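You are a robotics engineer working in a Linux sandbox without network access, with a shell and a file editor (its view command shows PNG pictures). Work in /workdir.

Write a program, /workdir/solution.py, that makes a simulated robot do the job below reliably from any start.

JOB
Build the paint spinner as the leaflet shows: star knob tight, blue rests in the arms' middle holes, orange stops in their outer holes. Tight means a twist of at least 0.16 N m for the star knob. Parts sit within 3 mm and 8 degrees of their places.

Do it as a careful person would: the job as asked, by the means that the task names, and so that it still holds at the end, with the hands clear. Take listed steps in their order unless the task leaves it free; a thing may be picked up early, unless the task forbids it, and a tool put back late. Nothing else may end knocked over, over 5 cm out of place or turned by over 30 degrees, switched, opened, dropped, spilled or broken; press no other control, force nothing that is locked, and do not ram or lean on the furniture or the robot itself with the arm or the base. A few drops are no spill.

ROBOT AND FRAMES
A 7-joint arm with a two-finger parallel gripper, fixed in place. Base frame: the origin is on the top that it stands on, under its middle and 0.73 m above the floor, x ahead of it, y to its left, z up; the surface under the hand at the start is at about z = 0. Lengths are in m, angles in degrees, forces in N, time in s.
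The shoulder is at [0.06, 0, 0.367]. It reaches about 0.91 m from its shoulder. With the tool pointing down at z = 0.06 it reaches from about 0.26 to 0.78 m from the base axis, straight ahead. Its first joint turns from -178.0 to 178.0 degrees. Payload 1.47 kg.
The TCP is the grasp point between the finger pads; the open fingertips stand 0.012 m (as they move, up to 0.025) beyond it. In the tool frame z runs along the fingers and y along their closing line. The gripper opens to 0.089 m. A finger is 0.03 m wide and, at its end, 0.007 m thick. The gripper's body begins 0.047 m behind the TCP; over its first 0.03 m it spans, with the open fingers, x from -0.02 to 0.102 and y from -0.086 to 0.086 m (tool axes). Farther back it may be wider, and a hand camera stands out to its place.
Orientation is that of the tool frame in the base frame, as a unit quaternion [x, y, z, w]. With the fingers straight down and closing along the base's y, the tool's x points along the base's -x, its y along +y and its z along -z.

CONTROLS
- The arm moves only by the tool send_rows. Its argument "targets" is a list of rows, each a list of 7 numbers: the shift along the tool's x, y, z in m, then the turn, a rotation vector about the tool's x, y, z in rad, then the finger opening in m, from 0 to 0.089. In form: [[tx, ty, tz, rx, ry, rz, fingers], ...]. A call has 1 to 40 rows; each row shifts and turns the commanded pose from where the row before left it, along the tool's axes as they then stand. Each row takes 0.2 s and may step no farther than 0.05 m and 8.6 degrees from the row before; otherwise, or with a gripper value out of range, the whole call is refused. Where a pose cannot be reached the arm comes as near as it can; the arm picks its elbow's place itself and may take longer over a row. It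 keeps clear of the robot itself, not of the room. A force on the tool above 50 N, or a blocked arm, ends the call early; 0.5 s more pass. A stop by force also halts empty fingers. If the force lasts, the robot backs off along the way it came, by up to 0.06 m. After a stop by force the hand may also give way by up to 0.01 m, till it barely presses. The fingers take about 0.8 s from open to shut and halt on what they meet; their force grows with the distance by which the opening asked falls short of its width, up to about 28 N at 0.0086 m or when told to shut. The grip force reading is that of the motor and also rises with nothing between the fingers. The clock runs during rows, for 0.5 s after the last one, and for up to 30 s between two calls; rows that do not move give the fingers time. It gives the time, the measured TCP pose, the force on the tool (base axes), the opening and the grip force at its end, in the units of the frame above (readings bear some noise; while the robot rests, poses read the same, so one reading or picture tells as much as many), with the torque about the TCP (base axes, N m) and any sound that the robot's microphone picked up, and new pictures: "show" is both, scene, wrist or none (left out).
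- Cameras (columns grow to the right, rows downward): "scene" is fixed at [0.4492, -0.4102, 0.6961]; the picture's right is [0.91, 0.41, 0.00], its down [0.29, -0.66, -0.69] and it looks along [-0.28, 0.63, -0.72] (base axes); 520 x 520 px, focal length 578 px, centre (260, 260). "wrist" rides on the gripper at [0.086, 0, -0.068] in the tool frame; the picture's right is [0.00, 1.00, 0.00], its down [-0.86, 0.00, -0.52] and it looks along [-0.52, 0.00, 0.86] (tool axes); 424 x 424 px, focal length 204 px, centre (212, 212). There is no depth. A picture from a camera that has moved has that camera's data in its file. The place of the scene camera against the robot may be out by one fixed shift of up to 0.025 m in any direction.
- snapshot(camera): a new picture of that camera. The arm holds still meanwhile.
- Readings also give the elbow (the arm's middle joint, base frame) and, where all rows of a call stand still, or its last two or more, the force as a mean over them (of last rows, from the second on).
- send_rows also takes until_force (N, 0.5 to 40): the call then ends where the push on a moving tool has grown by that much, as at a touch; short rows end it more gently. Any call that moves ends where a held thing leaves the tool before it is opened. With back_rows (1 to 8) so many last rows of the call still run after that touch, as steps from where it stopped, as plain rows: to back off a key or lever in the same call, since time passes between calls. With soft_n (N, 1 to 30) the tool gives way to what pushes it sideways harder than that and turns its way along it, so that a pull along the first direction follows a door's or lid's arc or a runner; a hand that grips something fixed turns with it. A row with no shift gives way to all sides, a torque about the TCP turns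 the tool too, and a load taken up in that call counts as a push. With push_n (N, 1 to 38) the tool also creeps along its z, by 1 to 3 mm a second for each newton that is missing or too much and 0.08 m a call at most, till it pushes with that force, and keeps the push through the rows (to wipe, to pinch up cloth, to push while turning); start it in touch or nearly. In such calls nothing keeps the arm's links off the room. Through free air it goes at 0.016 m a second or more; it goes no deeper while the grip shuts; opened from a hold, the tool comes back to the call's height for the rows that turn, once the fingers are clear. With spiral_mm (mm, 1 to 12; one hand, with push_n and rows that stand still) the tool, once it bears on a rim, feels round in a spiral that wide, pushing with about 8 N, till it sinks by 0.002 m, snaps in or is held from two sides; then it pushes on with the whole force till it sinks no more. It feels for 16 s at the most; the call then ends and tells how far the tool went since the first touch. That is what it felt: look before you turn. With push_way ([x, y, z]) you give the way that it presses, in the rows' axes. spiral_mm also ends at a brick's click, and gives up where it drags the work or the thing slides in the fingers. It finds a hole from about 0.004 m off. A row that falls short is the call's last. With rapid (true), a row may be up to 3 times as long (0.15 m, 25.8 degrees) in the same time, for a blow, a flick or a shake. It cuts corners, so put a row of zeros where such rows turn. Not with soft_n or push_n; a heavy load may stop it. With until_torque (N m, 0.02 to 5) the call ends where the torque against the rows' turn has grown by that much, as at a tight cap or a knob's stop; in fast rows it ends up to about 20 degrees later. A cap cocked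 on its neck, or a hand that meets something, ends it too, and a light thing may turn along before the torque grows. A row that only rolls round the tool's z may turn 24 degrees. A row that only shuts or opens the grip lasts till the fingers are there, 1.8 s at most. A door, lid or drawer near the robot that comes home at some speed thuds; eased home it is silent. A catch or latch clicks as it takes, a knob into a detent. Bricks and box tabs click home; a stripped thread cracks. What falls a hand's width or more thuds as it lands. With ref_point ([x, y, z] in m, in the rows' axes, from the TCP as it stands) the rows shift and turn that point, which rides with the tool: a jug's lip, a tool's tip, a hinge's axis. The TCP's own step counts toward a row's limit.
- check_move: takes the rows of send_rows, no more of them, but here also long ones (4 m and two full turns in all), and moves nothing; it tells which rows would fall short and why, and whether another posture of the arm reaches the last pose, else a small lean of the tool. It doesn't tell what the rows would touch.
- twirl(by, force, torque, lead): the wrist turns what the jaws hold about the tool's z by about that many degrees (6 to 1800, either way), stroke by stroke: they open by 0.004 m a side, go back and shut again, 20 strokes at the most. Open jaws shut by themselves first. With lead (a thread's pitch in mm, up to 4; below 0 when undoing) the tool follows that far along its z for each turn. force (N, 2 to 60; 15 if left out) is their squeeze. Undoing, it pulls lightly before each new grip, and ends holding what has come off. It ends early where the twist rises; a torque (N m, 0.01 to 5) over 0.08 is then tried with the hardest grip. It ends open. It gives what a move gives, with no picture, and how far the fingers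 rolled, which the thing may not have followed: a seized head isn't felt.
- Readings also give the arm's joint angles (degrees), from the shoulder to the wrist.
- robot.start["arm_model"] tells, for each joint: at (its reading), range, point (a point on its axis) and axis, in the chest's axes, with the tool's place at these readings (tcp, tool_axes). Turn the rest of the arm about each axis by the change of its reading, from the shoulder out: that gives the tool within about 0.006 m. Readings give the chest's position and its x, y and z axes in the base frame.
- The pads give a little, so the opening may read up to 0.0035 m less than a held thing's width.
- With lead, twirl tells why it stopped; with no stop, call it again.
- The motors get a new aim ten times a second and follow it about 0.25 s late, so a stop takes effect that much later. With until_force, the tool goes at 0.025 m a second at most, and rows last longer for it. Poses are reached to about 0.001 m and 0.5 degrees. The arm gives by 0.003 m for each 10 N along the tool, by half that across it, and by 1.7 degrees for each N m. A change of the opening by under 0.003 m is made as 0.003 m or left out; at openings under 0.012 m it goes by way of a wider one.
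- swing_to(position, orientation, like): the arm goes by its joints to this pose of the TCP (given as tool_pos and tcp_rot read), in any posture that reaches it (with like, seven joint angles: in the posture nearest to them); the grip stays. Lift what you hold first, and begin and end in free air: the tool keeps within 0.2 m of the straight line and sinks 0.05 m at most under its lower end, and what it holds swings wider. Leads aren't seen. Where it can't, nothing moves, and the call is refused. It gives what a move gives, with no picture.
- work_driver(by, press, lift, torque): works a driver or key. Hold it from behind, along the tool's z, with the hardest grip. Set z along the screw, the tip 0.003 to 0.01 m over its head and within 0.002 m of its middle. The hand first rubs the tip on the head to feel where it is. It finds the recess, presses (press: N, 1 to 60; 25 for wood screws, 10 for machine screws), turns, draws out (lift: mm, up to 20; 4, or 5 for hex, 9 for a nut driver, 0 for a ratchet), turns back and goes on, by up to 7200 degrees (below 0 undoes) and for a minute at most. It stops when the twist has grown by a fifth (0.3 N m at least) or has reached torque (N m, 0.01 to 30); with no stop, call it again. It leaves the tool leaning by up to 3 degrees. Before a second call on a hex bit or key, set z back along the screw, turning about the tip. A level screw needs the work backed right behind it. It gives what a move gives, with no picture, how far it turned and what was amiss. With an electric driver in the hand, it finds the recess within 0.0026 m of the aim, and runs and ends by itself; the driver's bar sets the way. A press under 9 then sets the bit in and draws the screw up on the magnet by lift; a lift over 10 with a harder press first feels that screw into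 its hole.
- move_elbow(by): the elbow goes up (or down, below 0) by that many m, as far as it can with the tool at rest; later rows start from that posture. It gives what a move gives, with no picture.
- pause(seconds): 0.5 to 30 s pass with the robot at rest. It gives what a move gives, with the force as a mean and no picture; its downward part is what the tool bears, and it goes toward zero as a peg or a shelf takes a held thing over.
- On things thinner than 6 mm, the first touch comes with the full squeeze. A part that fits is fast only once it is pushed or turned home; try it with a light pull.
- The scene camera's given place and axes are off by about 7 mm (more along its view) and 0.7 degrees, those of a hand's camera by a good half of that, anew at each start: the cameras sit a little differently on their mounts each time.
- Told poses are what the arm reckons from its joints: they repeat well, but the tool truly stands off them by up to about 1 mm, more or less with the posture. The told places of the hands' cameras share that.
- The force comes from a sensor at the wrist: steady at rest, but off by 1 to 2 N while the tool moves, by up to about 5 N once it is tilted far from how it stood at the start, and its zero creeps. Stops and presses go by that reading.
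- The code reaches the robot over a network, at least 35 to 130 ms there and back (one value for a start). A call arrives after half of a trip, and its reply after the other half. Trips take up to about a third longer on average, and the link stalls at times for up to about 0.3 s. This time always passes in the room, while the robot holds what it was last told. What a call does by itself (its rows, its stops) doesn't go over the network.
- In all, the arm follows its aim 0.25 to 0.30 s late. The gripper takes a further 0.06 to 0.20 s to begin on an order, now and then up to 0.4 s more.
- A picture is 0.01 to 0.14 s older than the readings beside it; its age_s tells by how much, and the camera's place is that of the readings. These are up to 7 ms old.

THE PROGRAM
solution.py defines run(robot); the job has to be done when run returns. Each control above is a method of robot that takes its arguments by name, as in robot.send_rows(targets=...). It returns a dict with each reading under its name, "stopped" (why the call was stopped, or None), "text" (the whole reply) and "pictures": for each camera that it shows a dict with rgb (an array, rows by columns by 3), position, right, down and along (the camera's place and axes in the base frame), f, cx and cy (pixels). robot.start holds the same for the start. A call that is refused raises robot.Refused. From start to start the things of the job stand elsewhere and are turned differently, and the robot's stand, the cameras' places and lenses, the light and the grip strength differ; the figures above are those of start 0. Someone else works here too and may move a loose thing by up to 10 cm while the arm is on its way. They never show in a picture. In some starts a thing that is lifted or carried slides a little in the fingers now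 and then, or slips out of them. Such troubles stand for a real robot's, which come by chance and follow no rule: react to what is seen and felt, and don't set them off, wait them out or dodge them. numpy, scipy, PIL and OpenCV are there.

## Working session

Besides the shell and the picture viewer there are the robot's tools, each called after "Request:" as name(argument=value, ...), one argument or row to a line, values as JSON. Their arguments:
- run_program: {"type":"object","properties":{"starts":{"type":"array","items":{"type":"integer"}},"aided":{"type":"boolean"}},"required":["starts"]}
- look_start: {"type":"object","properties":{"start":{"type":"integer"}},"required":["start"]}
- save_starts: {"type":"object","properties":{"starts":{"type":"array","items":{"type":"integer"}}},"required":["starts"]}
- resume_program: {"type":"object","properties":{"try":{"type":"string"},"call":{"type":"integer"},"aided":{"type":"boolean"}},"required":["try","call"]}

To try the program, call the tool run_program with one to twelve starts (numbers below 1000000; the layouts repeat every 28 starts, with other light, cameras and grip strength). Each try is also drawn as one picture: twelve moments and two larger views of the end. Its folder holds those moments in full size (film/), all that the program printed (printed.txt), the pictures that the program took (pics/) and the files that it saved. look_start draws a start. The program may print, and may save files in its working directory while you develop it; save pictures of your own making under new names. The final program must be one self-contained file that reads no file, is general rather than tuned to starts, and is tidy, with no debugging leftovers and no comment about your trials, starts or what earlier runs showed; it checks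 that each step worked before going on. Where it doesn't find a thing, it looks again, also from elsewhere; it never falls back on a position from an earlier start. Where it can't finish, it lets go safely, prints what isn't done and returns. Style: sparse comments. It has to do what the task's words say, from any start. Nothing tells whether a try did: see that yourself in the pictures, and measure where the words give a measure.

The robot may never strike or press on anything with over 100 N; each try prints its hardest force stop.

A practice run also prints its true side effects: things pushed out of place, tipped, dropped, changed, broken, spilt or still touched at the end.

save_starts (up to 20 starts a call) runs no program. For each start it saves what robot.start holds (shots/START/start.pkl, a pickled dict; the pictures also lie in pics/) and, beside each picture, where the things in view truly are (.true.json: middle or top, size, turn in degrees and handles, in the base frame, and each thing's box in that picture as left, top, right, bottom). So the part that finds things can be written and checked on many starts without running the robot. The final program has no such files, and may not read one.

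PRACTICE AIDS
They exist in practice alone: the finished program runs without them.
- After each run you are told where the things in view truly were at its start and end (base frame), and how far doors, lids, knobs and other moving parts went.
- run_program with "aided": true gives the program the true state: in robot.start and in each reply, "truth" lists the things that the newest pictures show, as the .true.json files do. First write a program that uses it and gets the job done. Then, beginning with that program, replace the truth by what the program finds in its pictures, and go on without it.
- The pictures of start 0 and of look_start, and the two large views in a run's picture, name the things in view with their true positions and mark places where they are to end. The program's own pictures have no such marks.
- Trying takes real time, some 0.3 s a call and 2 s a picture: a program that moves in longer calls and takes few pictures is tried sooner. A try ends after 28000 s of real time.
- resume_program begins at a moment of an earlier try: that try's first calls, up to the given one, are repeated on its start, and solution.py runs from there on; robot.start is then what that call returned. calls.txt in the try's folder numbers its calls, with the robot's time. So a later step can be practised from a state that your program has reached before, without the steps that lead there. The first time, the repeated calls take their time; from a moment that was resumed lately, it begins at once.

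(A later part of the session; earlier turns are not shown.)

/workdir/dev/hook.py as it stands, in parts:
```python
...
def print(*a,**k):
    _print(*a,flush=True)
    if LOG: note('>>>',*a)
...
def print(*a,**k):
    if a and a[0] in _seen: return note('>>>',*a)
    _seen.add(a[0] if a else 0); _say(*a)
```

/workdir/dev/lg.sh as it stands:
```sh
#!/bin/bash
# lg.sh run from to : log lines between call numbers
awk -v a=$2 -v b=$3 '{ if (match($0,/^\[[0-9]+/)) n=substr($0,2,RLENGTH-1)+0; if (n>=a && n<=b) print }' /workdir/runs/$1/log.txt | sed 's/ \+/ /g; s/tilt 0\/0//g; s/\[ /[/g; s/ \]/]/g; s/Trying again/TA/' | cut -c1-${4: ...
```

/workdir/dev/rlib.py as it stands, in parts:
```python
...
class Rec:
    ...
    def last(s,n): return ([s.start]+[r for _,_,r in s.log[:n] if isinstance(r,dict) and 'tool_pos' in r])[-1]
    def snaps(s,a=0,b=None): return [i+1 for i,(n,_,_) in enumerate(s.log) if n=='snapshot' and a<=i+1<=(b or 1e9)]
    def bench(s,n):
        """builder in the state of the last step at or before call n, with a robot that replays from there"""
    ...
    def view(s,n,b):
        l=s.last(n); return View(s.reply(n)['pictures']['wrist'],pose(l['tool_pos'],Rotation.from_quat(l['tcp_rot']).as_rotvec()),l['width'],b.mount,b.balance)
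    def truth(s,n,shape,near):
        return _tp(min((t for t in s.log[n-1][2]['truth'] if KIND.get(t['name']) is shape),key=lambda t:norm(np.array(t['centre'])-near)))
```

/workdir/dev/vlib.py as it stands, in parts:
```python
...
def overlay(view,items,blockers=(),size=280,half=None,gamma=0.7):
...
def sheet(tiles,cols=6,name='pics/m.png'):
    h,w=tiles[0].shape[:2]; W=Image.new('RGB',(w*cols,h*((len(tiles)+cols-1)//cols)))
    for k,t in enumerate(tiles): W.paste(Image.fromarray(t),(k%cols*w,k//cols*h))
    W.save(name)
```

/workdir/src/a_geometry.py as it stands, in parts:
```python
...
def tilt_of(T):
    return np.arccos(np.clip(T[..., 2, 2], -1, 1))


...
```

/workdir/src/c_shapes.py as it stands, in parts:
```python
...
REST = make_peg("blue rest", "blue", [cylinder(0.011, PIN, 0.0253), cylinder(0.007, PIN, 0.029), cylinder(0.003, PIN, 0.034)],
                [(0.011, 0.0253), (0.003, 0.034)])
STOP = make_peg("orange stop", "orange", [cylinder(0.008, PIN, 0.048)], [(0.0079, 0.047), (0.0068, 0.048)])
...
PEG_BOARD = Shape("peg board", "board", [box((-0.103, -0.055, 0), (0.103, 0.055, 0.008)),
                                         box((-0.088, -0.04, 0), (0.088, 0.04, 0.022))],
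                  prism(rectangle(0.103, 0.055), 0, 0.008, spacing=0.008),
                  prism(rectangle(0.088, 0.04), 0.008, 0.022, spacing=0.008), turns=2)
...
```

View /workdir/runs/023_start9/film.png

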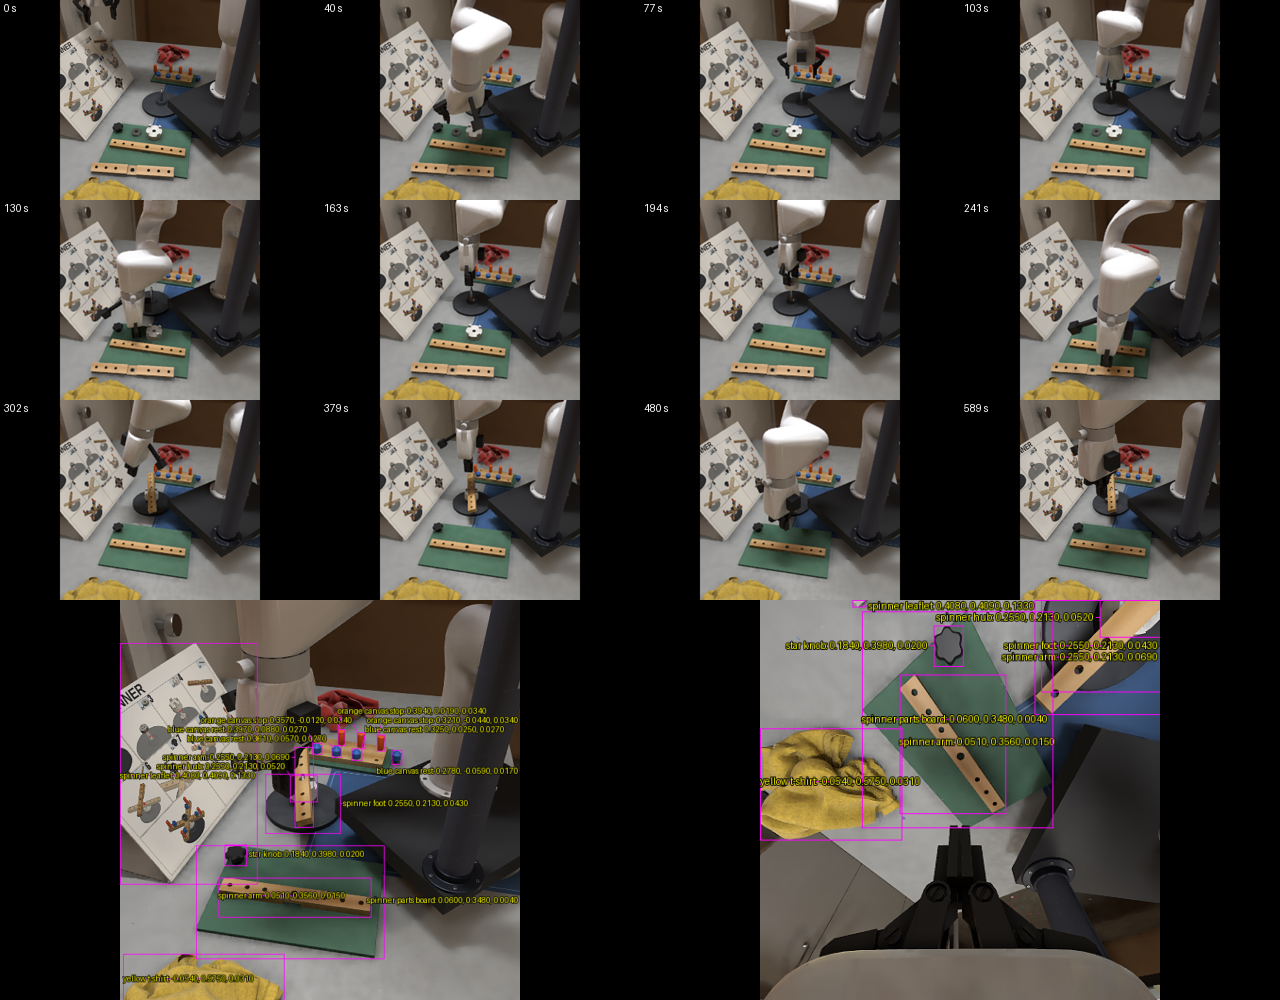

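```bash
cd /workdir; sed -n 145,165p runs/023_start9/calls.txt; ls runs/023_start9/film; python3 - <<'E'
exec(open('dev/rlib.py').read())
r=Rec('023_start9')
for n in range(150,160):
    nm,k,rep=r.log[n-1]
    print(n,nm,{a:b for a,b in k.items() if a!='targets'}, {a:rep[a] for a in ('tool_pos','tcp_rot','width','contact_force','stopped') if a in rep} if isinstance(rep,dict) else rep)
    if nm=='swing_to': print(rep['text'])
E
```

```text
145 234.7 s swing_to
146 234.8 s snapshot
147 237.1 s send_rows
148 240.5 s swing_to
149 240.6 s check_move
150 240.7 s snapshot
151 243.0 s send_rows
152 244.5 s send_rows
153 245.5 s send_rows
154 246.8 s send_rows
155 248.1 s send_rows
156 249.3 s send_rows
157 251.8 s swing_to
158 253.4 s pause
159 256.3 s swing_to
160 256.4 s snapshot
161 257.8 s swing_to
162 257.9 s snapshot
163 260.2 s swing_to
164 260.3 s snapshot
165 261.8 s swing_to
00_0s.png
01_40s.png
02_77s.png
03_103s.png
04_130s.png
05_163s.png
06_194s.png
07_241s.png
08_302s.png
09_379s.png
10_480s.png
11_589s.png
150 snapshot {'camera': 'wrist'} {'stopped': None}
151 send_rows {'until_force': 8} {'tool_pos': [-0.0254, 0.398, 0.0572], 'tcp_rot': [0.899, 0.433, 0.051, -0.028], 'width': 0.042, 'contact_force': [0.2, -0.4, 0.2], 'stopped': None}
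152 send_rows {'until_force': 6} {'tool_pos': [-0.0257, 0.3979, 0.041], 'tcp_rot': [0.899, 0.433, 0.052, -0.028], 'width': 0.042, 'contact_force': [0.0, -0.4, 0.2], 'stopped': None}
153 send_rows {'until_force': 5} {'tool_pos': [-0.0259, 0.3987, 0.0373], 'tcp_rot': [0.899, 0.433, 0.051, -0.028], 'width': 0.042, 'contact_force': [0.1, -0.5, 0.2], 'stopped': None}
154 send_rows {} {'tool_pos': [-0.0257, 0.3987, 0.0371], 'tcp_rot': [0.899, 0.433, 0.051, -0.028], 'width': 0.0305, 'contact_force': [0.1, -0.6, 0.2], 'stopped': None}
155 send_rows {} {'tool_pos': [-0.0253, 0.3983, 0.0564], 'tcp_rot': [0.899, 0.433, 0.05, -0.028], 'width': 0.0305, 'contact_force': [0.1, -0.4, -0.8], 'stopped': None}
156 send_rows {} {'tool_pos': [-0.0267, 0.3973, 0.0978], 'tcp_rot': [0.899, 0.433, 0.05, -0.028], 'width': 0.0305, 'contact_force': [0.2, -0.3, -0.8], 'stopped': None}
157 swing_to {'position': [0.2118001371371152, 0.23981584517455873, 0.18048893932400828], 'like': [57.606434104152044, -20.36045709406233, 4.670465303499524, 164.55479416158545, -10.631126398433643, 36.84788983100188, 103.06792372374863], 'orientation': [0.9576791986944091, -0.2792572053838896, 0.06696745322931527, 0.019527566084749738]} {'tool_pos': [0.2118, 0.2392, 0.1802], 'tcp_rot': [0.957, -0.28, 0.068, 0.018], 'width': 0.0, 'contact_force': [0.0, -0.2, -0.1], 'stopped': 'the held thing left the tool; the commanded pose is now the measured one'}
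time_s: 251.8
tool_pos: [0.2118, 0.2392, 0.1802]
tcp_rot: [0.957, -0.28, 0.068, 0.018]
contact_force: [0.0, -0.2, -0.1]
ft_torque: [0.03, 0.01, 0.01]
width: 0.0
grip_force: 16.1
joint angles: [55.5, -20.7, 7.0, 164.9, -9.4, 36.5, 102.2]
elbow: [0.024, -0.0411, 0.6601]
chest position: [-0.0001, -0.0002, 0.3669]
chest axes: [[1.0, 0.0, 0.0], [0.0, 1.0, 0.0], [0.0, 0.0, 1.0]]
stopped: the held thing left the tool; the commanded pose is now the measured one
158 pause {'seconds': 1} {'tool_pos': [0.2117, 0.2393, 0.1802], 'tcp_rot': [0.958, -0.279, 0.068, 0.018], 'width': 0.0, 'contact_force': [-0.2, -0.3, 0.0], 'stopped': None}
159 swing_to {'position': [0.05999999999999999, 0.33, 0.34999999999999987], 'like': [90.00142216361522, -32.76525772204649, -0.0012123637553134372, 144.12311589089936, -0.0007686383456101026, 63.642141827121584, 0.0006852324515118321], 'orientation': [0.7064337722129009, 0.7064337722128828, 0.03084356459723027, -0.03084356459724547]} {'tool_pos': [0.0601, 0.33, 0.3503], 'tcp_rot': [0.706, 0.706, 0.032, -0.031], 'width': 0.0, 'contact_force': [0.5, -0.5, -0.1], 'stopped': None}
time_s: 256.3
tool_pos: [0.0601, 0.33, 0.3503]
tcp_rot: [0.706, 0.706, 0.032, -0.031]
contact_force: [0.5, -0.5, -0.1]
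ft_torque: [0.07, 0.07, 0.01]
width: 0.0
grip_force: 15.7
joint angles: [87.8, -32.9, 2.0, 144.2, 1.1, 63.6, -1.0]
elbow: [0.0539, -0.115, 0.642]
chest position: [-0.0001, -0.0002, 0.3669]
chest axes: [[1.0, 0.0, 0.0], [0.0, 1.0, 0.0], [0.0, 0.0, 1.0]]
```

```bash
cd /workdir; for s in 16 20; do echo == $s; grep -n -B6 -A8 '>>> Trying' runs/023_start$s/log.txt | sed 's/ \+/ /g; s/tilt 0\/0//g' | cut -c1-190 | head -120; done
```

```text
== 16
64-[259 403s] spinner 1 True err [ 0.7 -0.6 0.2] |err [0.1 0.2 0.1] tilt 180/180 yaw -0.0|err [0.5 0.4 0. ] tilt 0/180 yaw 89.7
65-[265 412s] lower True 9.6 [-0.6, 0.3, -0.3] [ 0. -0. 0.]
66- twirl [0.3303, 0.2895, 0.1145] 0.0512 fingers rolled: 720.0; strokes: 5
67- twirl [0.3306, 0.2894, 0.1123] 0.0512 fingers rolled: 550.0; strokes: 9
68- stop 268 twirl the arm has no room for the strokes [-0.2, -0.2, 0.2] [0.3306, 0.2894, 0.1124]
69- twirl [0.3306, 0.2894, 0.1124] 0.0344 fingers rolled: 0.0; strokes: 3; stopped: the arm has no room for the strokes
70:>>> Trying again: the arm fell short: None
71:>>> Trying again: the star knob is not where it was
72-[282 553s] spinner 4 True err [-0. 1. 0.3] |err [-0.3 -0.4 -0.3] tilt 179/0 yaw 89.8|err [-0.2 0.4 -0.2] tilt 1/0 yaw -0.2
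73-[287 563s] spinner 2 True err [ 0.1 -0.7 0.4] |err [-0.4 0.2 -0.1] tilt 180/180 yaw 0.1|err [-0.2 -0.5 0.2] tilt 2/0 yaw 0.0
74-[291 571s] spinner 4 True err [ 0.2 -0.6 0.5] |err [-0.4 0.3 -0.3] tilt 179/180 yaw 0.0|err [-0.2 -0.3 0. ] tilt 1/0 yaw 0.0
75-[291 571s] seat star knob 2.9 0.64 err [-0.1 -0.5 -0.4]  true [330. 290. 89.]
76-[291 571s] inspected 0 0
77-[291 571s] stock {'orange': 3} leaflet 3 cloths 0
78-[295 578s] identify star knob 2 0.60 err [-0. -0.6 0.2]  true [330. 290. 89.]
79-[299 582s] confirm err [ 0.2 -0.6 0.2]  true [330. 290. 89.]
--
84-[313 699s] in hand 0.63 err [0.9 0.6 1. ] tilt 1/1 tool az 43 lean 0 side 0 grip [-0.2 0. 34.7] pitch -0.8 w 0.0348
85-[313 699s] spinner 1 True err [ 0.4 -0.5 0.3] |err [-0.2 0.4 0.1] tilt 180/180 yaw 0.1|err [ 0.2 -0.4 0.1]  yaw 0.0
86-[319 708s] lower True 7.9 [-0.5, -0.7, 0.0] [ 0. -0. 0.]
87- twirl [0.3302, 0.2892, 0.1138] 0.0512 fingers rolled: 720.0; strokes: 5
88- stop 321 twirl the arm has no room for the strokes [0.0, -0.3, 0.0] [0.3302, 0.2894, 0.1137]
89- twirl [0.3302, 0.2894, 0.1137] 0.0348 fingers rolled: 190.0; strokes: 8; stopped: the arm has no room for the strokes
90:>>> Trying again: the arm fell short: None
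91:>>> Trying again: the star knob is not where it was
92-[337 812s] spinner 5 True err [-1.3 2.7 -0.2] |err [-1.1 2.4 -0.4] tilt 179/0 yaw 89.8|err [-1.4 2.6 -0.3] tilt 1/0 yaw -0.7
93-[342 822s] spinner 2 True err [ 0.4 -0.2 0.5] |err [-0.3 -0.3 0.4] tilt 179/0 yaw 90.0|err [ 0.3 -0.3 0.1]  yaw 0.1
94-[346 830s] spinner 4 True err [0.3 0.1 0.9] |err [-0.2 -0.2 0.3] tilt 180/0 yaw -89.9|err [ 0.2 -0.1 0.2] tilt 1/0 yaw 0.1
95-[346 830s] seat star knob 3.8 0.65 err [ 0.2 0.2 -0.2]  true [330. 289. 90.]
96-[346 830s] inspected 0 0
97-[346 830s] stock {'parts ': 0} leaflet 3 cloths 3
98-[350 838s] identify star knob 2 0.59 err [ 0.3 0.3 -0.5]  true [330. 289. 90.]
99-[354 843s] confirm err [ 0.3 0.1 -0.2]  true [330. 289. 90.]
== 20
68-[262 537s] spinner 1 True err [-0. 0.4 0. ] |err [ 0.1 0.3 -0.5] tilt 179/0 yaw 89.3|err [-0.3 0.6 -0.4] tilt 1/0 yaw -0.4
69-[262 537s] seat blue rest 0.0 0.64 err [ 0.4 -0.2 -0.2] tilt 1/0 true [ 390. -477. 77.]
70-[262 537s] MOUNTED blue rest
71-[266 543s] identify blue rest 2 0.29 err [ 4.5 6.1 13.1] tilt 22/0 true [ 304. -713. 17.]
72-[268 550s] identify blue rest 3 0.23 err [ 4.4 6.4 13.4] tilt 21/0 true [ 304. -713. 17.]
73-[271 556s] identify blue rest 3 0.21 err [ 3.9 5.2 11.2] tilt 18/0 true [ 304. -713. 17.]
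74:>>> Trying again: the blue rest is not where it was
75-[285 572s] spinner 7 True err [ 0.7 -0.2 1.4] |err [0.3 0.1 0.5] tilt 179/0 yaw 89.2|err [0.6 0.4 0.8]  yaw -0.1
76-[290 584s] spinner 2 True err [0.3 0.1 0.1] |err [ 0.1 -0.1 -0.1] tilt 179/0 yaw 89.1|err [0. 0.4 0.3]  yaw -0.3
77-[294 591s] spinner 4 True err [ 0.3 -0.1 0.5] |err [ 0. -0.1 -0.2] tilt 180/0 yaw 89.0|err [0. 0.3 0.1] tilt 1/0 yaw -0.3
78-[294 591s] seat blue rest 0.3 0.74 err [ 0.6 -0.3 0.4] tilt 1/0 true [ 390. -477. 77.]
79-[294 591s] inspected 1 0
80-[294 591s] stock {'peg bo': 0, 'orange': 1} leaflet 3 cloths 3
81-[298 605s] spinner 2 True err [0.5 0. 0.4] |err [-0.1 -0.1 0.3] tilt 179/0 yaw 89.1|err [-0. 0. 0.1]  yaw -0.4
82-[302 608s] confirm err [ 0.2 -0.2 0.1]  true [ 350. -409. 43.]
83-[306 616s] grasp foot tool az -90 lean -0 side -0 grip [ -0.4 0. 106.5] pitch 0.1 w 0.0348
84:>>> Trying again: the arm fell short: None
85-[317 638s] identify blue rest 2 0.53 err [0.4 0.2 0.1] tilt 92/94 true [ 175. -581. 11.]
86-[319 640s] identify blue rest 3 0.53 err [ 0.4 -0.1 0.3] tilt 94/94 true [ 175. -581. 11.]
87-[323 650s] confirm err [-0.1 -0.6 0.1] tilt 94/94 true [ 175. -581. 11.]
88-[328 658s] grasp blue rest tool az -75 lean 4 side -0 grip [18.2 -0. 21.6] pitch -90.0 w 0.0219
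89-[331 660s] in hand 0.52 err [ 0. -0.2 -0.6] tilt 93/93 tool az -75 lean 4 side -0 grip [18. -0.3 21.5] pitch -89.4 w 0.0219
90-[340 676s] put down tool az -136 lean 0 side -0 grip [18. -0.3 21.5] pitch -89.4 w 0.0297
91-[344 682s] identify blue rest 2 0.66 err [-0.2 -0.3 0.1] tilt 91/90 true [ 340. -180. 19.]
92-[346 686s] identify blue rest 3 0.66 err [-0.1 -0.2 0.2] tilt 90/90 true [ 340. -180. 19.]
--
96-[361 708s] spinner 1 True err [ 0.6 0.1 -0.1] |err [ 0.5 0.5 -0.2] tilt 179/0 yaw 89.9|err [0.5 0.5 0.1] tilt 1/0 yaw 0.4
97-[367 717s] lower True -1.3 [0.5, -0.1, 1.1] [ 0. -0. 0.]
98-[371 721s] spinner 1 True err [ 1.9 0.6 -0. ] |err [ 1. 0.5 -0.2] tilt 179/0 yaw -88.8|err [ 1.1 0.5 -0.5] tilt 1/0 yaw 0.6
99-[371 721s] seat blue rest -0.2 0.63 err [ 0.5 0.4 -0.5]  true [ 204. -447. 77.]
100-[371 721s] MOUNTED blue rest
101-[377 732s] identify blue rest 2 0.01 err [ 68.9 -58.7 -61.2] tilt 23/0 true [ 312. -474. 77.]
102:>>> Trying again: the blue rest is not where it was
103-[393 749s] spinner 8 True err [ 0.4 -0.3 0.6] |err [0.2 0.6 0.2] tilt 179/0 yaw -88.8|err [ 0.2 0.2 -0.3] tilt 1/0 yaw 0.4
104-[398 760s] spinner 2 True err [0.7 0.1 0.2] |err [ 0.4 0.5 -0.1] tilt 180/0 yaw -88.7|err [ 0.2 0.4 -0.2]  yaw 0.4
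105-[402 765s] spinner 4 True err [0.7 0.2 0.6] |err [ 0.5 0.6 -0.2] tilt 180/0 yaw -88.7|err [ 0.3 0.5 -0.2]  yaw 0.5
106-[402 765s] seat blue rest 0.3 0.64 err [-0.1 0.3 0. ]  true [ 204. -447. 77.]
107-[402 765s] seat blue rest 0.3 0.73 err [ 0.3 -0.3 0.1] tilt 1/0 true [ 312. -474. 77.]
108-[402 765s] inspected 2 0
109-[402 765s] stock {} leaflet 3 cloths 6
110-[406 781s] identify blue rest 2 0.66 err [0.4 0. 0.6]  true [ 246. -620. 27.]
```

```bash
cd /workdir; dev/lg.sh 023_start16 240 460 | grep -v spinner | head -70; python3 - <<'E'
exec(open('dev/rlib.py').read())
r=Rec('023_start16')
for n in list(range(262,273))+list(range(319,325)):
    nm,k,rep=r.log[n-1]
    print(n,nm,{a:b for a,b in k.items() if a!='targets'}, {a:rep[a] for a in ('tool_pos','width','contact_force','joint angles','stopped') if a in rep} if isinstance(rep,dict) else rep)
r=Rec('023_start20')
for n in list(range(304,313)):
    nm,k,rep=r.log[n-1]
    print(n,nm,{a:b for a,b in k.items() if a!='targets'}, {a:rep[a] for a in ('tool_pos','width','contact_force','joint angles','stopped') if a in rep} if isinstance(rep,dict) else rep)
E
```

```text
[242 382s] identify star knob 2 0.58 err [0.2 -0.7 0.6]  true [239. 401. 12.]
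[246 388s] confirm err [0.5 -0.5 0.6]  true [239. 401. 12.]
[253 397s] grasp star knob tool az 60 lean 0 side 0 grip [-0.2 0. 34.8] pitch 0.0 w 0.0348
[259 403s] in hand 0.60 err [0.3 0.1 0.9] tilt 1/0 tool az 44 lean -0 side -0 grip [0.3 0. 34.8] pitch -0.4 w 0.0348
[265 412s] lower True 9.6 [-0.6, 0.3, -0.3] [0. -0. 0.]
 twirl [0.3303, 0.2895, 0.1145] 0.0512 fingers rolled: 720.0; strokes: 5
 twirl [0.3306, 0.2894, 0.1123] 0.0512 fingers rolled: 550.0; strokes: 9
 stop 268 twirl the arm has no room for the strokes [-0.2, -0.2, 0.2] [0.3306, 0.2894, 0.1124]
 twirl [0.3306, 0.2894, 0.1124] 0.0344 fingers rolled: 0.0; strokes: 3; stopped: the arm has no room for the strokes
>>> TA: the arm fell short: None
>>> TA: the star knob is not where it was
[291 571s] seat star knob 2.9 0.64 err [-0.1 -0.5 -0.4]  true [330. 290. 89.]
[291 571s] inspected 0 0
[291 571s] stock {'orange': 3} leaflet 3 cloths 0
[295 578s] identify star knob 2 0.60 err [-0. -0.6 0.2]  true [330. 290. 89.]
[299 582s] confirm err [0.2 -0.6 0.2]  true [330. 290. 89.]
[303 589s] grasp star knob tool az 42 lean -1 side -0 grip [0.1 -0. 34.9] pitch -0.0 w 0.0348
 twirl [0.3301, 0.2896, 0.1147] 0.0512 fingers rolled: -720.0; strokes: 5
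 stop 305 twirl it has come off its thread and is still held [-0.2, -0.3, -0.6] [0.33, 0.2885, 0.1219]
 twirl [0.33, 0.2885, 0.1219] 0.0348 fingers rolled: -560.0; strokes: 4; stopped: it has come off its thread and is still held
[313 699s] in hand 0.63 err [0.9 0.6 1.] tilt 1/1 tool az 43 lean 0 side 0 grip [-0.2 0. 34.7] pitch -0.8 w 0.0348
[319 708s] lower True 7.9 [-0.5, -0.7, 0.0] [0. -0. 0.]
 twirl [0.3302, 0.2892, 0.1138] 0.0512 fingers rolled: 720.0; strokes: 5
 stop 321 twirl the arm has no room for the strokes [0.0, -0.3, 0.0] [0.3302, 0.2894, 0.1137]
 twirl [0.3302, 0.2894, 0.1137] 0.0348 fingers rolled: 190.0; strokes: 8; stopped: the arm has no room for the strokes
>>> TA: the arm fell short: None
>>> TA: the star knob is not where it was
[346 830s] seat star knob 3.8 0.65 err [0.2 0.2 -0.2]  true [330. 289. 90.]
[346 830s] inspected 0 0
[346 830s] stock {'parts ': 0} leaflet 3 cloths 3
[350 838s] identify star knob 2 0.59 err [0.3 0.3 -0.5]  true [330. 289. 90.]
[354 843s] confirm err [0.3 0.1 -0.2]  true [330. 289. 90.]
[358 850s] grasp star knob tool az 43 lean 0 side -0 grip [-0.3 0. 34.4] pitch -0.0 w 0.0336
 twirl [0.3305, 0.2895, 0.1149] 0.0504 fingers rolled: -720.0; strokes: 5
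 stop 360 twirl it has come off its thread and is still held [0.0, -0.4, -0.6] [0.3298, 0.2886, 0.121]
 twirl [0.3298, 0.2886, 0.121] 0.0336 fingers rolled: -200.0; strokes: 2; stopped: it has come off its thread and is still held
[368 932s] in hand 0.63 err [0.4 0.1 0.6] tilt 0/1 tool az 43 lean -0 side -0 grip [-0.7 0.1 34.8] pitch -0.0 w 0.0336
[371 939s] lower True 7.4 [0.4, -0.4, -0.1] [0. -0. 0.]
 twirl [0.3297, 0.2892, 0.1136] 0.0504 fingers rolled: 720.0; strokes: 6
 twirl [0.33, 0.2894, 0.1119] 0.0496 fingers rolled: 720.0; strokes: 6
 stop 374 twirl the twist at the wrist rose to the torque asked fo [-0.1, -0.6, -0.2] [0.3297, 0.2893, 0.1101]
 twirl [0.3297, 0.2893, 0.1101] 0.0508 fingers rolled: 710.0; strokes: 7; stopped: the twist at the wrist rose to the torque asked for
[381 1115s] seat star knob -0.0 0.60 err [0.1 -0.1 0.5]  true [330. 289. 85.]
[381 1115s] MOUNTED star knob
[385 1121s] identify blue rest 2 0.68 err [-0. -0.8 -0.2]  true [611. 189. 17.]
[389 1126s] confirm err [-0.3 -0.8 0.]  true [611. 189. 17.]
[393 1133s] grasp blue rest tool az -11 lean -0 side 0 grip [-0.2 0. 39.7] pitch -0.0 w 0.022
[400 1141s] in hand 0.60 err [0.5 -0.9 -0.1]  tool az 89 lean -0 side 0 grip [-0.3 0.1 39.6] pitch 0.1 w 0.022
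[406 1150s] lower True -1.2 [0.0, -0.4, 0.6] [0. -0. 0.]
[410 1154s] seat blue rest 0.3 0.68 err [0.1 -0.2 0.3] tilt 1/0 true [332. 369. 77.]
[410 1154s] MOUNTED blue rest
[414 1159s] identify blue rest 2 0.61 err [0.3 -0.5 0.3]  true [520. 246. 27.]
[418 1163s] confirm err [0.3 -0.6 0.3]  true [520. 246. 27.]
[422 1170s] grasp blue rest tool az 36 lean -0 side -0 grip [0.6 0. 39.1] pitch -0.0 w 0.022
[428 1178s] in hand 0.35 err [-0.3 -0.7 -0.2] tilt 1/0 tool az -2 lean -0 side 0 grip [0.5 0.1 39.2] pitch -0.7 w 0.022
[434 1186s] lower True -1.0 [0.3, -0.5, 0.1] [-0. 0. 0.]
[438 1190s] seat blue rest 0.2 0.65 err [0.3 -0.1 0.1]  true [409. 287. 77.]
[438 1190s] MOUNTED blue rest
[442 1196s] identify blue rest 2 0.65 err [0.3 -0.5 0.5]  true [520. 294. 27.]
[446 1200s] confirm err [0.3 -0.3 0.4]  true [520. 294. 27.]
[452 1208s] grasp blue rest tool az 30 lean 0 side 0 grip [0.1 -0. 40.] pitch -0.0 w 0.022
[458 1216s] in hand 0.60 err [0.1 -0.1 0.6] tilt 1/0 tool az 89 lean 0 side 0 grip [0.1 0.1 40.9] pitch 0.8 w 0.0216
262 send_rows {} {'tool_pos': [0.3294, 0.2886, 0.1254], 'width': 0.0348, 'contact_force': [-0.1, 0.1, -0.3], 'joint angles': [50.3, 9.7, -3.1, 144.4, 0.4, 26.3, 3.3], 'stopped': None}
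263 send_rows {} {'tool_pos': [0.3297, 0.2898, 0.1245], 'width': 0.0348, 'contact_force': [-0.3, 0.0, -0.2], 'joint angles': [50.4, 10.1, -3.1, 144.2, 0.5, 26.2, 3.3], 'stopped': None}
264 send_rows {} {'tool_pos': [0.331, 0.2895, 0.1256], 'width': 0.0348, 'contact_force': [-0.2, 0.1, -0.2], 'joint angles': [50.1, 9.9, -3.0, 144.1, 0.4, 26.4, 2.7], 'stopped': None}
265 send_rows {'until_force': 3} {'tool_pos': [0.3307, 0.2897, 0.1176], 'width': 0.0348, 'contact_force': [-0.6, 0.3, -0.3], 'joint angles': [50.1, 11.4, -2.9, 144.0, 0.6, 25.0, 2.6], 'stopped': "stopped in row 9: the force on the tool changed by as much as was asked; the commanded pose now lies on the row's line, as far along as the tool got"}
266 twirl {'by': 720, 'lead': 1.25, 'torque': 0.25} {'tool_pos': [0.3303, 0.2895, 0.1145], 'width': 0.0512, 'contact_force': [-0.2, -0.1, -0.2], 'joint angles': [71.8, 12.9, -23.3, 144.1, 14.0, 24.7, 172.6], 'stopped': None}
267 twirl {'by': 720, 'lead': 1.25, 'torque': 0.25} {'tool_pos': [0.3306, 0.2894, 0.1123], 'width': 0.0512, 'contact_force': [-0.3, -0.1, -0.2], 'joint angles': [118.8, 35.8, -67.7, 139.6, 56.9, 41.0, 175.7], 'stopped': None}
268 twirl {'by': 720, 'lead': 1.25, 'torque': 0.25} {'tool_pos': [0.3306, 0.2894, 0.1124], 'width': 0.0344, 'contact_force': [-0.2, -0.2, 0.2], 'joint angles': [118.9, 35.8, -67.8, 139.6, 56.9, 41.0, 175.7], 'stopped': 'the arm has no room for the strokes'}
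269 send_rows {} {'tool_pos': [0.3306, 0.2895, 0.1124], 'width': 0.042, 'contact_force': [-0.3, -0.1, -0.1], 'joint angles': [118.9, 35.8, -67.8, 139.6, 57.0, 41.0, 175.7], 'stopped': None}
270 send_rows {} {'tool_pos': [0.3306, 0.2894, 0.1123], 'width': 0.042, 'contact_force': [-0.2, -0.3, 0.1], 'joint angles': [118.9, 35.8, -67.8, 139.6, 57.0, 41.0, 175.7], 'stopped': None}
271 send_rows {} {'tool_pos': [0.3307, 0.2894, 0.1123], 'width': 0.042, 'contact_force': [-0.2, -0.1, -0.2], 'joint angles': [118.9, 35.8, -67.8, 139.6, 57.0, 41.0, 175.7], 'stopped': None}
272 pause {'seconds': 1} {'tool_pos': [0.3307, 0.2894, 0.1123], 'width': 0.042, 'contact_force': [-0.3, -0.3, 0.0], 'joint angles': [118.9, 35.8, -67.8, 139.6, 57.0, 41.0, 175.7], 'stopped': None}
319 send_rows {'until_force': 3} {'tool_pos': [0.331, 0.2903, 0.1159], 'width': 0.0348, 'contact_force': [-0.5, -0.7, 0.0], 'joint angles': [46.0, 11.8, 0.9, 143.8, -0.6, 25.1, 4.2], 'stopped': "stopped in row 11: the force on the tool changed by as much as was asked; the commanded pose now lies on the row's line, as far along as the tool got"}
320 twirl {'by': 720, 'lead': 1.25, 'torque': 0.25} {'tool_pos': [0.3302, 0.2892, 0.1138], 'width': 0.0512, 'contact_force': [0.0, -0.3, -0.4], 'joint angles': [72.2, 13.3, -23.9, 143.6, 14.5, 25.6, 172.5], 'stopped': None}
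321 twirl {'by': 720, 'lead': 1.25, 'torque': 0.25} {'tool_pos': [0.3302, 0.2894, 0.1137], 'width': 0.0348, 'contact_force': [0.0, -0.3, 0.0], 'joint angles': [119.1, 35.9, -68.3, 139.5, 56.6, 41.7, 175.6], 'stopped': 'the arm has no room for the strokes'}
322 send_rows {} {'tool_pos': [0.3301, 0.2895, 0.1137], 'width': 0.0432, 'contact_force': [-0.4, -0.2, -0.4], 'joint angles': [119.1, 35.9, -68.3, 139.5, 56.6, 41.7, 175.6], 'stopped': None}
323 send_rows {} {'tool_pos': [0.3302, 0.2894, 0.1137], 'width': 0.0432, 'contact_force': [-0.1, -0.3, -0.3], 'joint angles': [119.1, 35.9, -68.3, 139.5, 56.6, 41.7, 175.6], 'stopped': None}
324 send_rows {} {'tool_pos': [0.3302, 0.2894, 0.1137], 'width': 0.0432, 'contact_force': [-0.1, -0.2, -0.5], 'joint angles': [119.1, 35.9, -68.3, 139.5, 56.6, 41.7, 175.6], 'stopped': None}
304 send_rows {'until_force': 6} {'tool_pos': [0.3504, -0.4089, 0.1119], 'width': 0.0489, 'contact_force': [0.0, -0.1, 0.4], 'joint angles': [-55.2, 26.1, 0.6, 121.7, -0.4, 31.8, 35.3], 'stopped': None}
305 send_rows {'until_force': 5} {'tool_pos': [0.3508, -0.4096, 0.1066], 'width': 0.0489, 'contact_force': [0.1, -0.1, 0.3], 'joint angles': [-55.3, 27.2, 0.6, 120.9, -0.1, 32.2, 35.3], 'stopped': None}
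306 send_rows {} {'tool_pos': [0.3506, -0.4095, 0.1066], 'width': 0.0348, 'contact_force': [-0.1, -0.2, 0.6], 'joint angles': [-55.3, 27.2, 0.6, 120.9, -0.1, 32.2, 35.3], 'stopped': None}
307 send_rows {'push_n': 13, 'push_way': [-0.005657652034394176, -8.002336682443652e-06, -0.9999839953266353]} {'tool_pos': [0.349, -0.4077, 0.107], 'width': 0.0348, 'contact_force': [2.2, -3.3, -14.2], 'joint angles': [-55.3, 26.9, 0.5, 121.4, 0.0, 32.2, 35.2], 'stopped': None}
308 send_rows {'until_force': 35, 'push_n': 13, 'push_way': [-0.005657652034394176, -8.002336682443652e-06, -0.9999839953266353]} {'tool_pos': [0.2812, -0.4056, 0.1069], 'width': 0.0348, 'contact_force': [6.8, 0.3, -12.0], 'joint angles': [-60.6, 21.9, -0.9, 129.8, 1.6, 28.9, 27.2], 'stopped': None}
309 send_rows {'until_force': 35, 'push_n': 13, 'push_way': [-0.005657652034394176, -8.002336682443652e-06, -0.9999839953266353]} {'tool_pos': [0.2727, -0.4065, 0.107], 'width': 0.0348, 'contact_force': [4.4, 1.4, -11.7], 'joint angles': [-61.2, 21.5, -1.2, 130.4, 1.6, 28.8, 26.2], 'stopped': None}
310 send_rows {} {'tool_pos': [0.2727, -0.4065, 0.107], 'width': 0.0531, 'contact_force': [0.2, -0.1, 0.5], 'joint angles': [-61.2, 21.5, -1.3, 130.4, 1.7, 28.8, 26.1], 'stopped': None}
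311 send_rows {} {'tool_pos': [0.2713, -0.4114, 0.1343], 'width': 0.0531, 'contact_force': [0.0, 0.2, 0.2], 'joint angles': [-60.9, 17.7, -1.9, 130.2, 1.3, 32.1, 26.1], 'stopped': None}
312 pause {'seconds': 1} {'tool_pos': [0.2712, -0.4113, 0.1339], 'width': 0.0531, 'contact_force': [0.0, 0.1, 0.2], 'joint angles': [-60.9, 17.8, -1.9, 130.2, 1.3, 32.1, 26.1], 'stopped': None}
```

```bash
cd /workdir; dev/lg.sh 023_start20 0 420 | grep -v 'spinner\|confirm\|in hand' | cut -c1-150 | head -90
```

```text
[22 46s] identify arm 3 0.45 err [3.9 1.6 0.1] tilt 180/180 yaw 0.5 true [283. -152. 15.]
[28 62s] identify arm 3 0.44 err [2.9 2.5 -1.3]  yaw 0.4 true [284. -96. 15.]
[32 74s] identify foot 2 0.42 err [1.1 -3.1 0.3]  true [290. -430. 43.]
[32 74s] camera [5.4 3.5 7.1] [0. 0.2 0.1]
[32 74s] stock {} leaflet 3 cloths 4
[36 96s] identify bearing 2 0.73 err [0.5 -0.4 -0.1]  true [192. -221. 13.]
[44 106s] grasp bearing tool az -64 lean -0 side -0 grip [-0.3 0. 26.] pitch 0.0 w 0.0339
[82 154s] lower True 0.1 [1.4, 2.7, 0.4] [-0. 0. 0.]
[89 164s] seat bearing -0.2 0.63 err [0.4 -0.4 -0.2]  true [350. -409. 31.]
[89 164s] MOUNTED bearing
[93 169s] identify hub 2 0.61 err [0.1 0.4 -0.1]  yaw -0.3 true [289. -224. 24.]
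[102 181s] grasp hub tool az -32 lean -0 side -0 grip [0. 0. 25.7] pitch 0.0 w 0.0561
[116 200s] lower True 0.4 [0.3, -1.2, 0.4] [-0. 0. 0.]
[123 210s] seat hub 0.1 0.60 err [0.7 0. -0.3]  yaw -0.6 true [350. -409. 52.]
[123 210s] MOUNTED hub
[127 216s] identify arm 2 0.73 err [0.7 -0.6 -0.]  yaw 0.2 true [284. -96. 15.]
[135 226s] grasp arm tool az -1 lean -8 side 0 grip [45.9 0. 23.1] pitch -8.0 w 0.0279
[149 246s] lower True -0.4 [-0.1, -0.2, 0.2] [-0. 0. 0.]
[156 253s] seat arm 0.2 0.73 err [0.2 0. 0.4]  yaw 0.0 true [350. -409. 65.]
[156 253s] MOUNTED arm
[160 260s] identify arm 2 0.68 err [0.3 -0.4 -0.2] tilt 180/180 yaw 0.2 true [283. -152. 15.]
[168 270s] grasp arm tool az -1 lean 0 side 0 grip [45.4 0. 13.5] pitch 180.0 w 0.0279
[182 289s] lower True -0.3 [-0.1, 0.2, 0.1] [0. -0. 0.]
[189 298s] seat arm -0.3 0.76 err [0.5 0.1 -0.3] tilt 180/180 yaw 0.1 true [350. -410. 65.]
[189 298s] MOUNTED arm
[193 303s] identify star knob 2 0.53 err [0.2 0.4 0.2]  true [377. -299. 12.]
[205 316s] grasp star knob tool az 72 lean -0 side -0 grip [0.1 -0. 34.3] pitch -0.0 w 0.0348
[221 337s] lower True 7.5 [0.1, -0.1, 0.2] [-0. 0. 0.]
 twirl [0.3501, -0.4084, 0.1133] 0.0513 fingers rolled: 720.0; strokes: 5
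 twirl [0.351, -0.4089, 0.1106] 0.0513 fingers rolled: 720.0; strokes: 5
 stop 224 twirl the twist at the wrist rose to the torque asked fo [-0.3, -0.2, 0.0] [0.3502, -0.4087, 0.1088]
 twirl [0.3502, -0.4087, 0.1088] 0.0513 fingers rolled: 673.0; strokes: 6; stopped: the twist at the wrist rose to the torque asked for
[231 499s] seat star knob -0.5 0.60 err [0.5 0.4 -0.5]  true [350. -409. 85.]
[231 499s] MOUNTED star knob
[236 507s] identify blue rest 2 0.76 err [0.2 0.2 -0.1]  true [378. -702. 17.]
[246 518s] grasp blue rest tool az -68 lean 15 side -0 grip [-6.4 -0. 39.5] pitch 15.0 w 0.0219
[258 534s] lower True -0.2 [0.0, -0.2, 0.2] [-0. 0. 0.]
[262 537s] seat blue rest 0.0 0.64 err [0.4 -0.2 -0.2] tilt 1/0 true [390. -477. 77.]
[262 537s] MOUNTED blue rest
[266 543s] identify blue rest 2 0.29 err [4.5 6.1 13.1] tilt 22/0 true [304. -713. 17.]
[268 550s] identify blue rest 3 0.23 err [4.4 6.4 13.4] tilt 21/0 true [304. -713. 17.]
[271 556s] identify blue rest 3 0.21 err [3.9 5.2 11.2] tilt 18/0 true [304. -713. 17.]
>>> TA: the blue rest is not where it was
[294 591s] seat blue rest 0.3 0.74 err [0.6 -0.3 0.4] tilt 1/0 true [390. -477. 77.]
[294 591s] inspected 1 0
[294 591s] stock {'peg bo': 0, 'orange': 1} leaflet 3 cloths 3
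[306 616s] grasp foot tool az -90 lean -0 side -0 grip [-0.4 0. 106.5] pitch 0.1 w 0.0348
>>> TA: the arm fell short: None
[317 638s] identify blue rest 2 0.53 err [0.4 0.2 0.1] tilt 92/94 true [175. -581. 11.]
[319 640s] identify blue rest 3 0.53 err [0.4 -0.1 0.3] tilt 94/94 true [175. -581. 11.]
[328 658s] grasp blue rest tool az -75 lean 4 side -0 grip [18.2 -0. 21.6] pitch -90.0 w 0.0219
[340 676s] put down tool az -136 lean 0 side -0 grip [18. -0.3 21.5] pitch -89.4 w 0.0297
[344 682s] identify blue rest 2 0.66 err [-0.2 -0.3 0.1] tilt 91/90 true [340. -180. 19.]
[346 686s] identify blue rest 3 0.66 err [-0.1 -0.2 0.2] tilt 90/90 true [340. -180. 19.]
[354 698s] grasp blue rest tool az 44 lean -15 side 0 grip [-26.9 0. 25.7] pitch 75.0 w 0.0216
[367 717s] lower True -1.3 [0.5, -0.1, 1.1] [0. -0. 0.]
[371 721s] seat blue rest -0.2 0.63 err [0.5 0.4 -0.5]  true [204. -447. 77.]
[371 721s] MOUNTED blue rest
[377 732s] identify blue rest 2 0.01 err [68.9 -58.7 -61.2] tilt 23/0 true [312. -474. 77.]
>>> TA: the blue rest is not where it was
[402 765s] seat blue rest 0.3 0.64 err [-0.1 0.3 0.]  true [204. -447. 77.]
[402 765s] seat blue rest 0.3 0.73 err [0.3 -0.3 0.1] tilt 1/0 true [312. -474. 77.]
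[402 765s] inspected 2 0
[402 765s] stock {} leaflet 3 cloths 6
[406 781s] identify blue rest 2 0.66 err [0.4 0. 0.6]  true [246. -620. 27.]
[418 795s] grasp blue rest tool az -76 lean -0 side -0 grip [-1. -0. 40.6] pitch -0.0 w 0.0219
```

```bash
cd /workdir; export OMP_NUM_THREADS=1 OPENBLAS_NUM_THREADS=1; python3 - <<'E'
exec(open('dev/rlib.py').read())
import glob
for d in sorted(glob.glob('runs/02[13]_start*')):
    r=Rec(d.split('/')[1]); out=[]
    for n,(nm,k,rep) in enumerate(r.log,1):
        if nm=='twirl':
            if r.log[n-2][0]!='twirl': out.append('\n   from '+str([round(a) for a in r.last(n-1)['joint angles']]))
            out.append(f"{[round(a) for a in rep['joint angles']]} s{rep['text'].split('strokes: ')[1].split()[0]}")
    print(d,*out)
r=Rec('023_start20')
for n in (262,294,371):
    k=max(k for k in r.states if k<=n); b=r.bench(n); print(k,[(t.shape.name[:6],np.round(t.middle*1000).tolist(),round(np.degrees(tilt_of(t.T)))) for t in b.things if t.shape in (REST,STOP,PEG_BOARD)])
b=r.bench(262); tiles=[]
T=r.truth(266,REST,np.array([.304,-.713,.017]))
for n in r.snaps(263,271):
    v=r.view(n,b); tiles.append(np.uint8(np.clip(v.fine,0,255))); tiles.append(overlay(v,[(REST,T)],size=424,half=40))
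sheet(tiles,4)
E
```

```text
runs/021_start1 
   from [49, -4, 1, 166, 1, 18, -2] [34, -4, 17, 166, 4, 17, -5] s6 [29, -3, 21, 166, 7, 16, -7] s6 [27, -2, 23, 166, 6, 16, -10] s7
runs/021_start13 
   from [9, 10, -12, 146, 3, 27, -2] [44, 16, -45, 144, 23, 29, 163] s5 [45, 17, -46, 145, 24, 28, 163] s5 [33, 14, -34, 145, 17, 27, 104] s6
runs/021_start14 
   from [46, -5, 2, 167, -1, 16, 7] [34, -5, 15, 168, 5, 14, 3] s6 [29, -4, 20, 168, 5, 14, 2] s6 [29, -4, 20, 168, 5, 13, -2] s7
runs/021_start16
runs/021_start2 
   from [53, -5, -2, 167, -1, 15, -4] [38, -4, 16, 167, 5, 15, -8] s6 [32, -3, 21, 167, 6, 13, -9] s6 [23, -3, 31, 167, 7, 13, 102] s6
runs/021_start23 
   from [42, 1, 0, 159, 1, 18, 7] [26, 1, 16, 159, 0, 17, 8] s6 [22, 2, 19, 159, 1, 17, 7] s6 [22, 0, 20, 159, 4, 18, 6] s5 [22, 0, 19, 159, 4, 18, 5] s0 [22, 0, 19, 159, 4, 18, 5] s0 [22, 0, 19, 159, 4, 18, 5] s0 
   from [38, 5, 4, 156, -1, 19, -4] [26, 4, 15, 157, -2, 18, -3] s6 [22, 3, 19, 157, -1, 19, -3] s6 [12, 2, 29, 157, 0, 21, -154] s4 
   from [39, 1, 3, 159, 1, 17, 6] [26, 2, 15, 160, 0, 15, 8] s6 [23, 2, 18, 160, 0, 15, 8] s6 [22, 0, 20, 159, 2, 18, -34] s4 [22, 0, 20, 159, 2, 18, -34] s0 [22, 0, 20, 159, 2, 18, -34] s0 [22, 0, 20, 159, 2, 18, -34] s0 
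   from [45, 5, -3, 156, 0, 20, -1] [29, 4, 12, 156, -3, 20, 2] s6 [23, 4, 18, 156, -3, 20, 1] s6 [12, 2, 30, 157, -3, 21, -159] s4 
   from [38, 4, 4, 155, -1, 22, 8] [26, 4, 16, 155, -3, 22, 9] s6 [21, 5, 20, 154, -6, 23, 12] s6 [19, 6, 22, 154, -6, 22, 6] s7
runs/023_start16 
   from [50, 11, -3, 144, 1, 25, 3] [72, 13, -23, 144, 14, 25, 173] s5 [119, 36, -68, 140, 57, 41, 176] s9 [119, 36, -68, 140, 57, 41, 176] s3 
   from [47, 12, 0, 144, 1, 24, 4] [-3, 18, 47, 143, -29, 28, -154] s5 [-18, 23, 60, 142, -40, 32, -167] s4 
   from [46, 12, 1, 144, -1, 25, 4] [72, 13, -24, 144, 14, 26, 172] s5 [119, 36, -68, 140, 57, 42, 176] s8 
   from [36, 12, 10, 144, -5, 24, 8] [-6, 19, 49, 143, -30, 28, -156] s5 [-18, 23, 60, 142, -39, 32, -169] s2 
   from [50, 12, -2, 144, 1, 24, 18] [47, 12, 0, 144, -2, 24, 20] s6 [50, 12, -3, 144, 0, 24, 20] s6 [48, 13, -1, 144, -2, 24, 15] s7
runs/023_start19 
   from [45, -3, 3, 164, 1, 20, 17] [30, -3, 18, 165, 3, 19, 16] s6 [24, -2, 24, 164, 2, 19, 17] s6 [22, -1, 26, 164, 3, 18, 10] s7
runs/023_start20 
   from [-54, 26, -1, 121, 2, 34, 4] [-9, 38, -47, 118, 43, 43, 156] s5 [-6, 40, -50, 118, 46, 43, 155] s5 [-15, 34, -40, 120, 38, 37, 96] s6
runs/023_start22 
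   from [48, -6, 2, 167, 1, 19, 4] [34, -4, 16, 166, 5, 20, 2] s6 [27, -4, 24, 166, 3, 20, 3] s6 [16, -3, 35, 166, 5, 19, 115] s6
runs/023_start3 
   from [-60, 24, -2, 124, 1, 33, -3] [-14, 36, -48, 121, 42, 42, 149] s5 [-12, 38, -51, 121, 46, 43, 147] s5 [-20, 33, -42, 122, 37, 38, 89] s6
runs/023_start4 
   from [47, -4, 2, 165, 0, 19, 0] [33, -4, 17, 166, 2, 18, 0] s6 [28, -3, 22, 165, 1, 17, 0] s6 [26, -2, 24, 166, 0, 16, -5] s7
runs/023_start7 
   from [5, -15, 0, 177, 0, 18, 0] [3, -13, 3, 176, 2, 19, 0] s6 [1, -13, 6, 176, 0, 18, 2] s6 [3, -12, 3, 176, 0, 17, -5] s7
runs/023_start9
262 [('peg bo', [270.0, -645.0, 10.0], 0), ('blue r', [247.0, -620.0, 28.0], 0), ('blue r', [304.0, -713.0, 17.0], 0), ('blue r', [390.0, -477.0, 77.0], 1), ('blue r', [307.0, -693.0, 40.0], 49), ('orange', [198.0, -669.0, 35.0], 0), ('orange', [246.0, -669.0, 34.0], 0), ('orange', [378.0, -659.0, 23.0], 0), ('orange', [294.0, -670.0, 34.0], 0)]
271 [('peg bo', [270.0, -645.0, 10.0], 0), ('blue r', [247.0, -620.0, 28.0], 0), ('blue r', [304.0, -713.0, 17.0], 0), ('blue r', [390.0, -477.0, 77.0], 1), ('orange', [198.0, -669.0, 35.0], 0), ('orange', [246.0, -669.0, 34.0], 0), ('orange', [378.0, -659.0, 23.0], 0), ('orange', [294.0, -670.0, 34.0], 0)]
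371 [('orange', [199.0, -670.0, 33.0], 0), ('blue r', [313.0, -474.0, 77.0], 1), ('blue r', [389.0, -512.0, 40.0], 56), ('blue r', [386.0, -535.0, 12.0], 56), ('blue r', [204.0, -447.0, 76.0], 0)]
```

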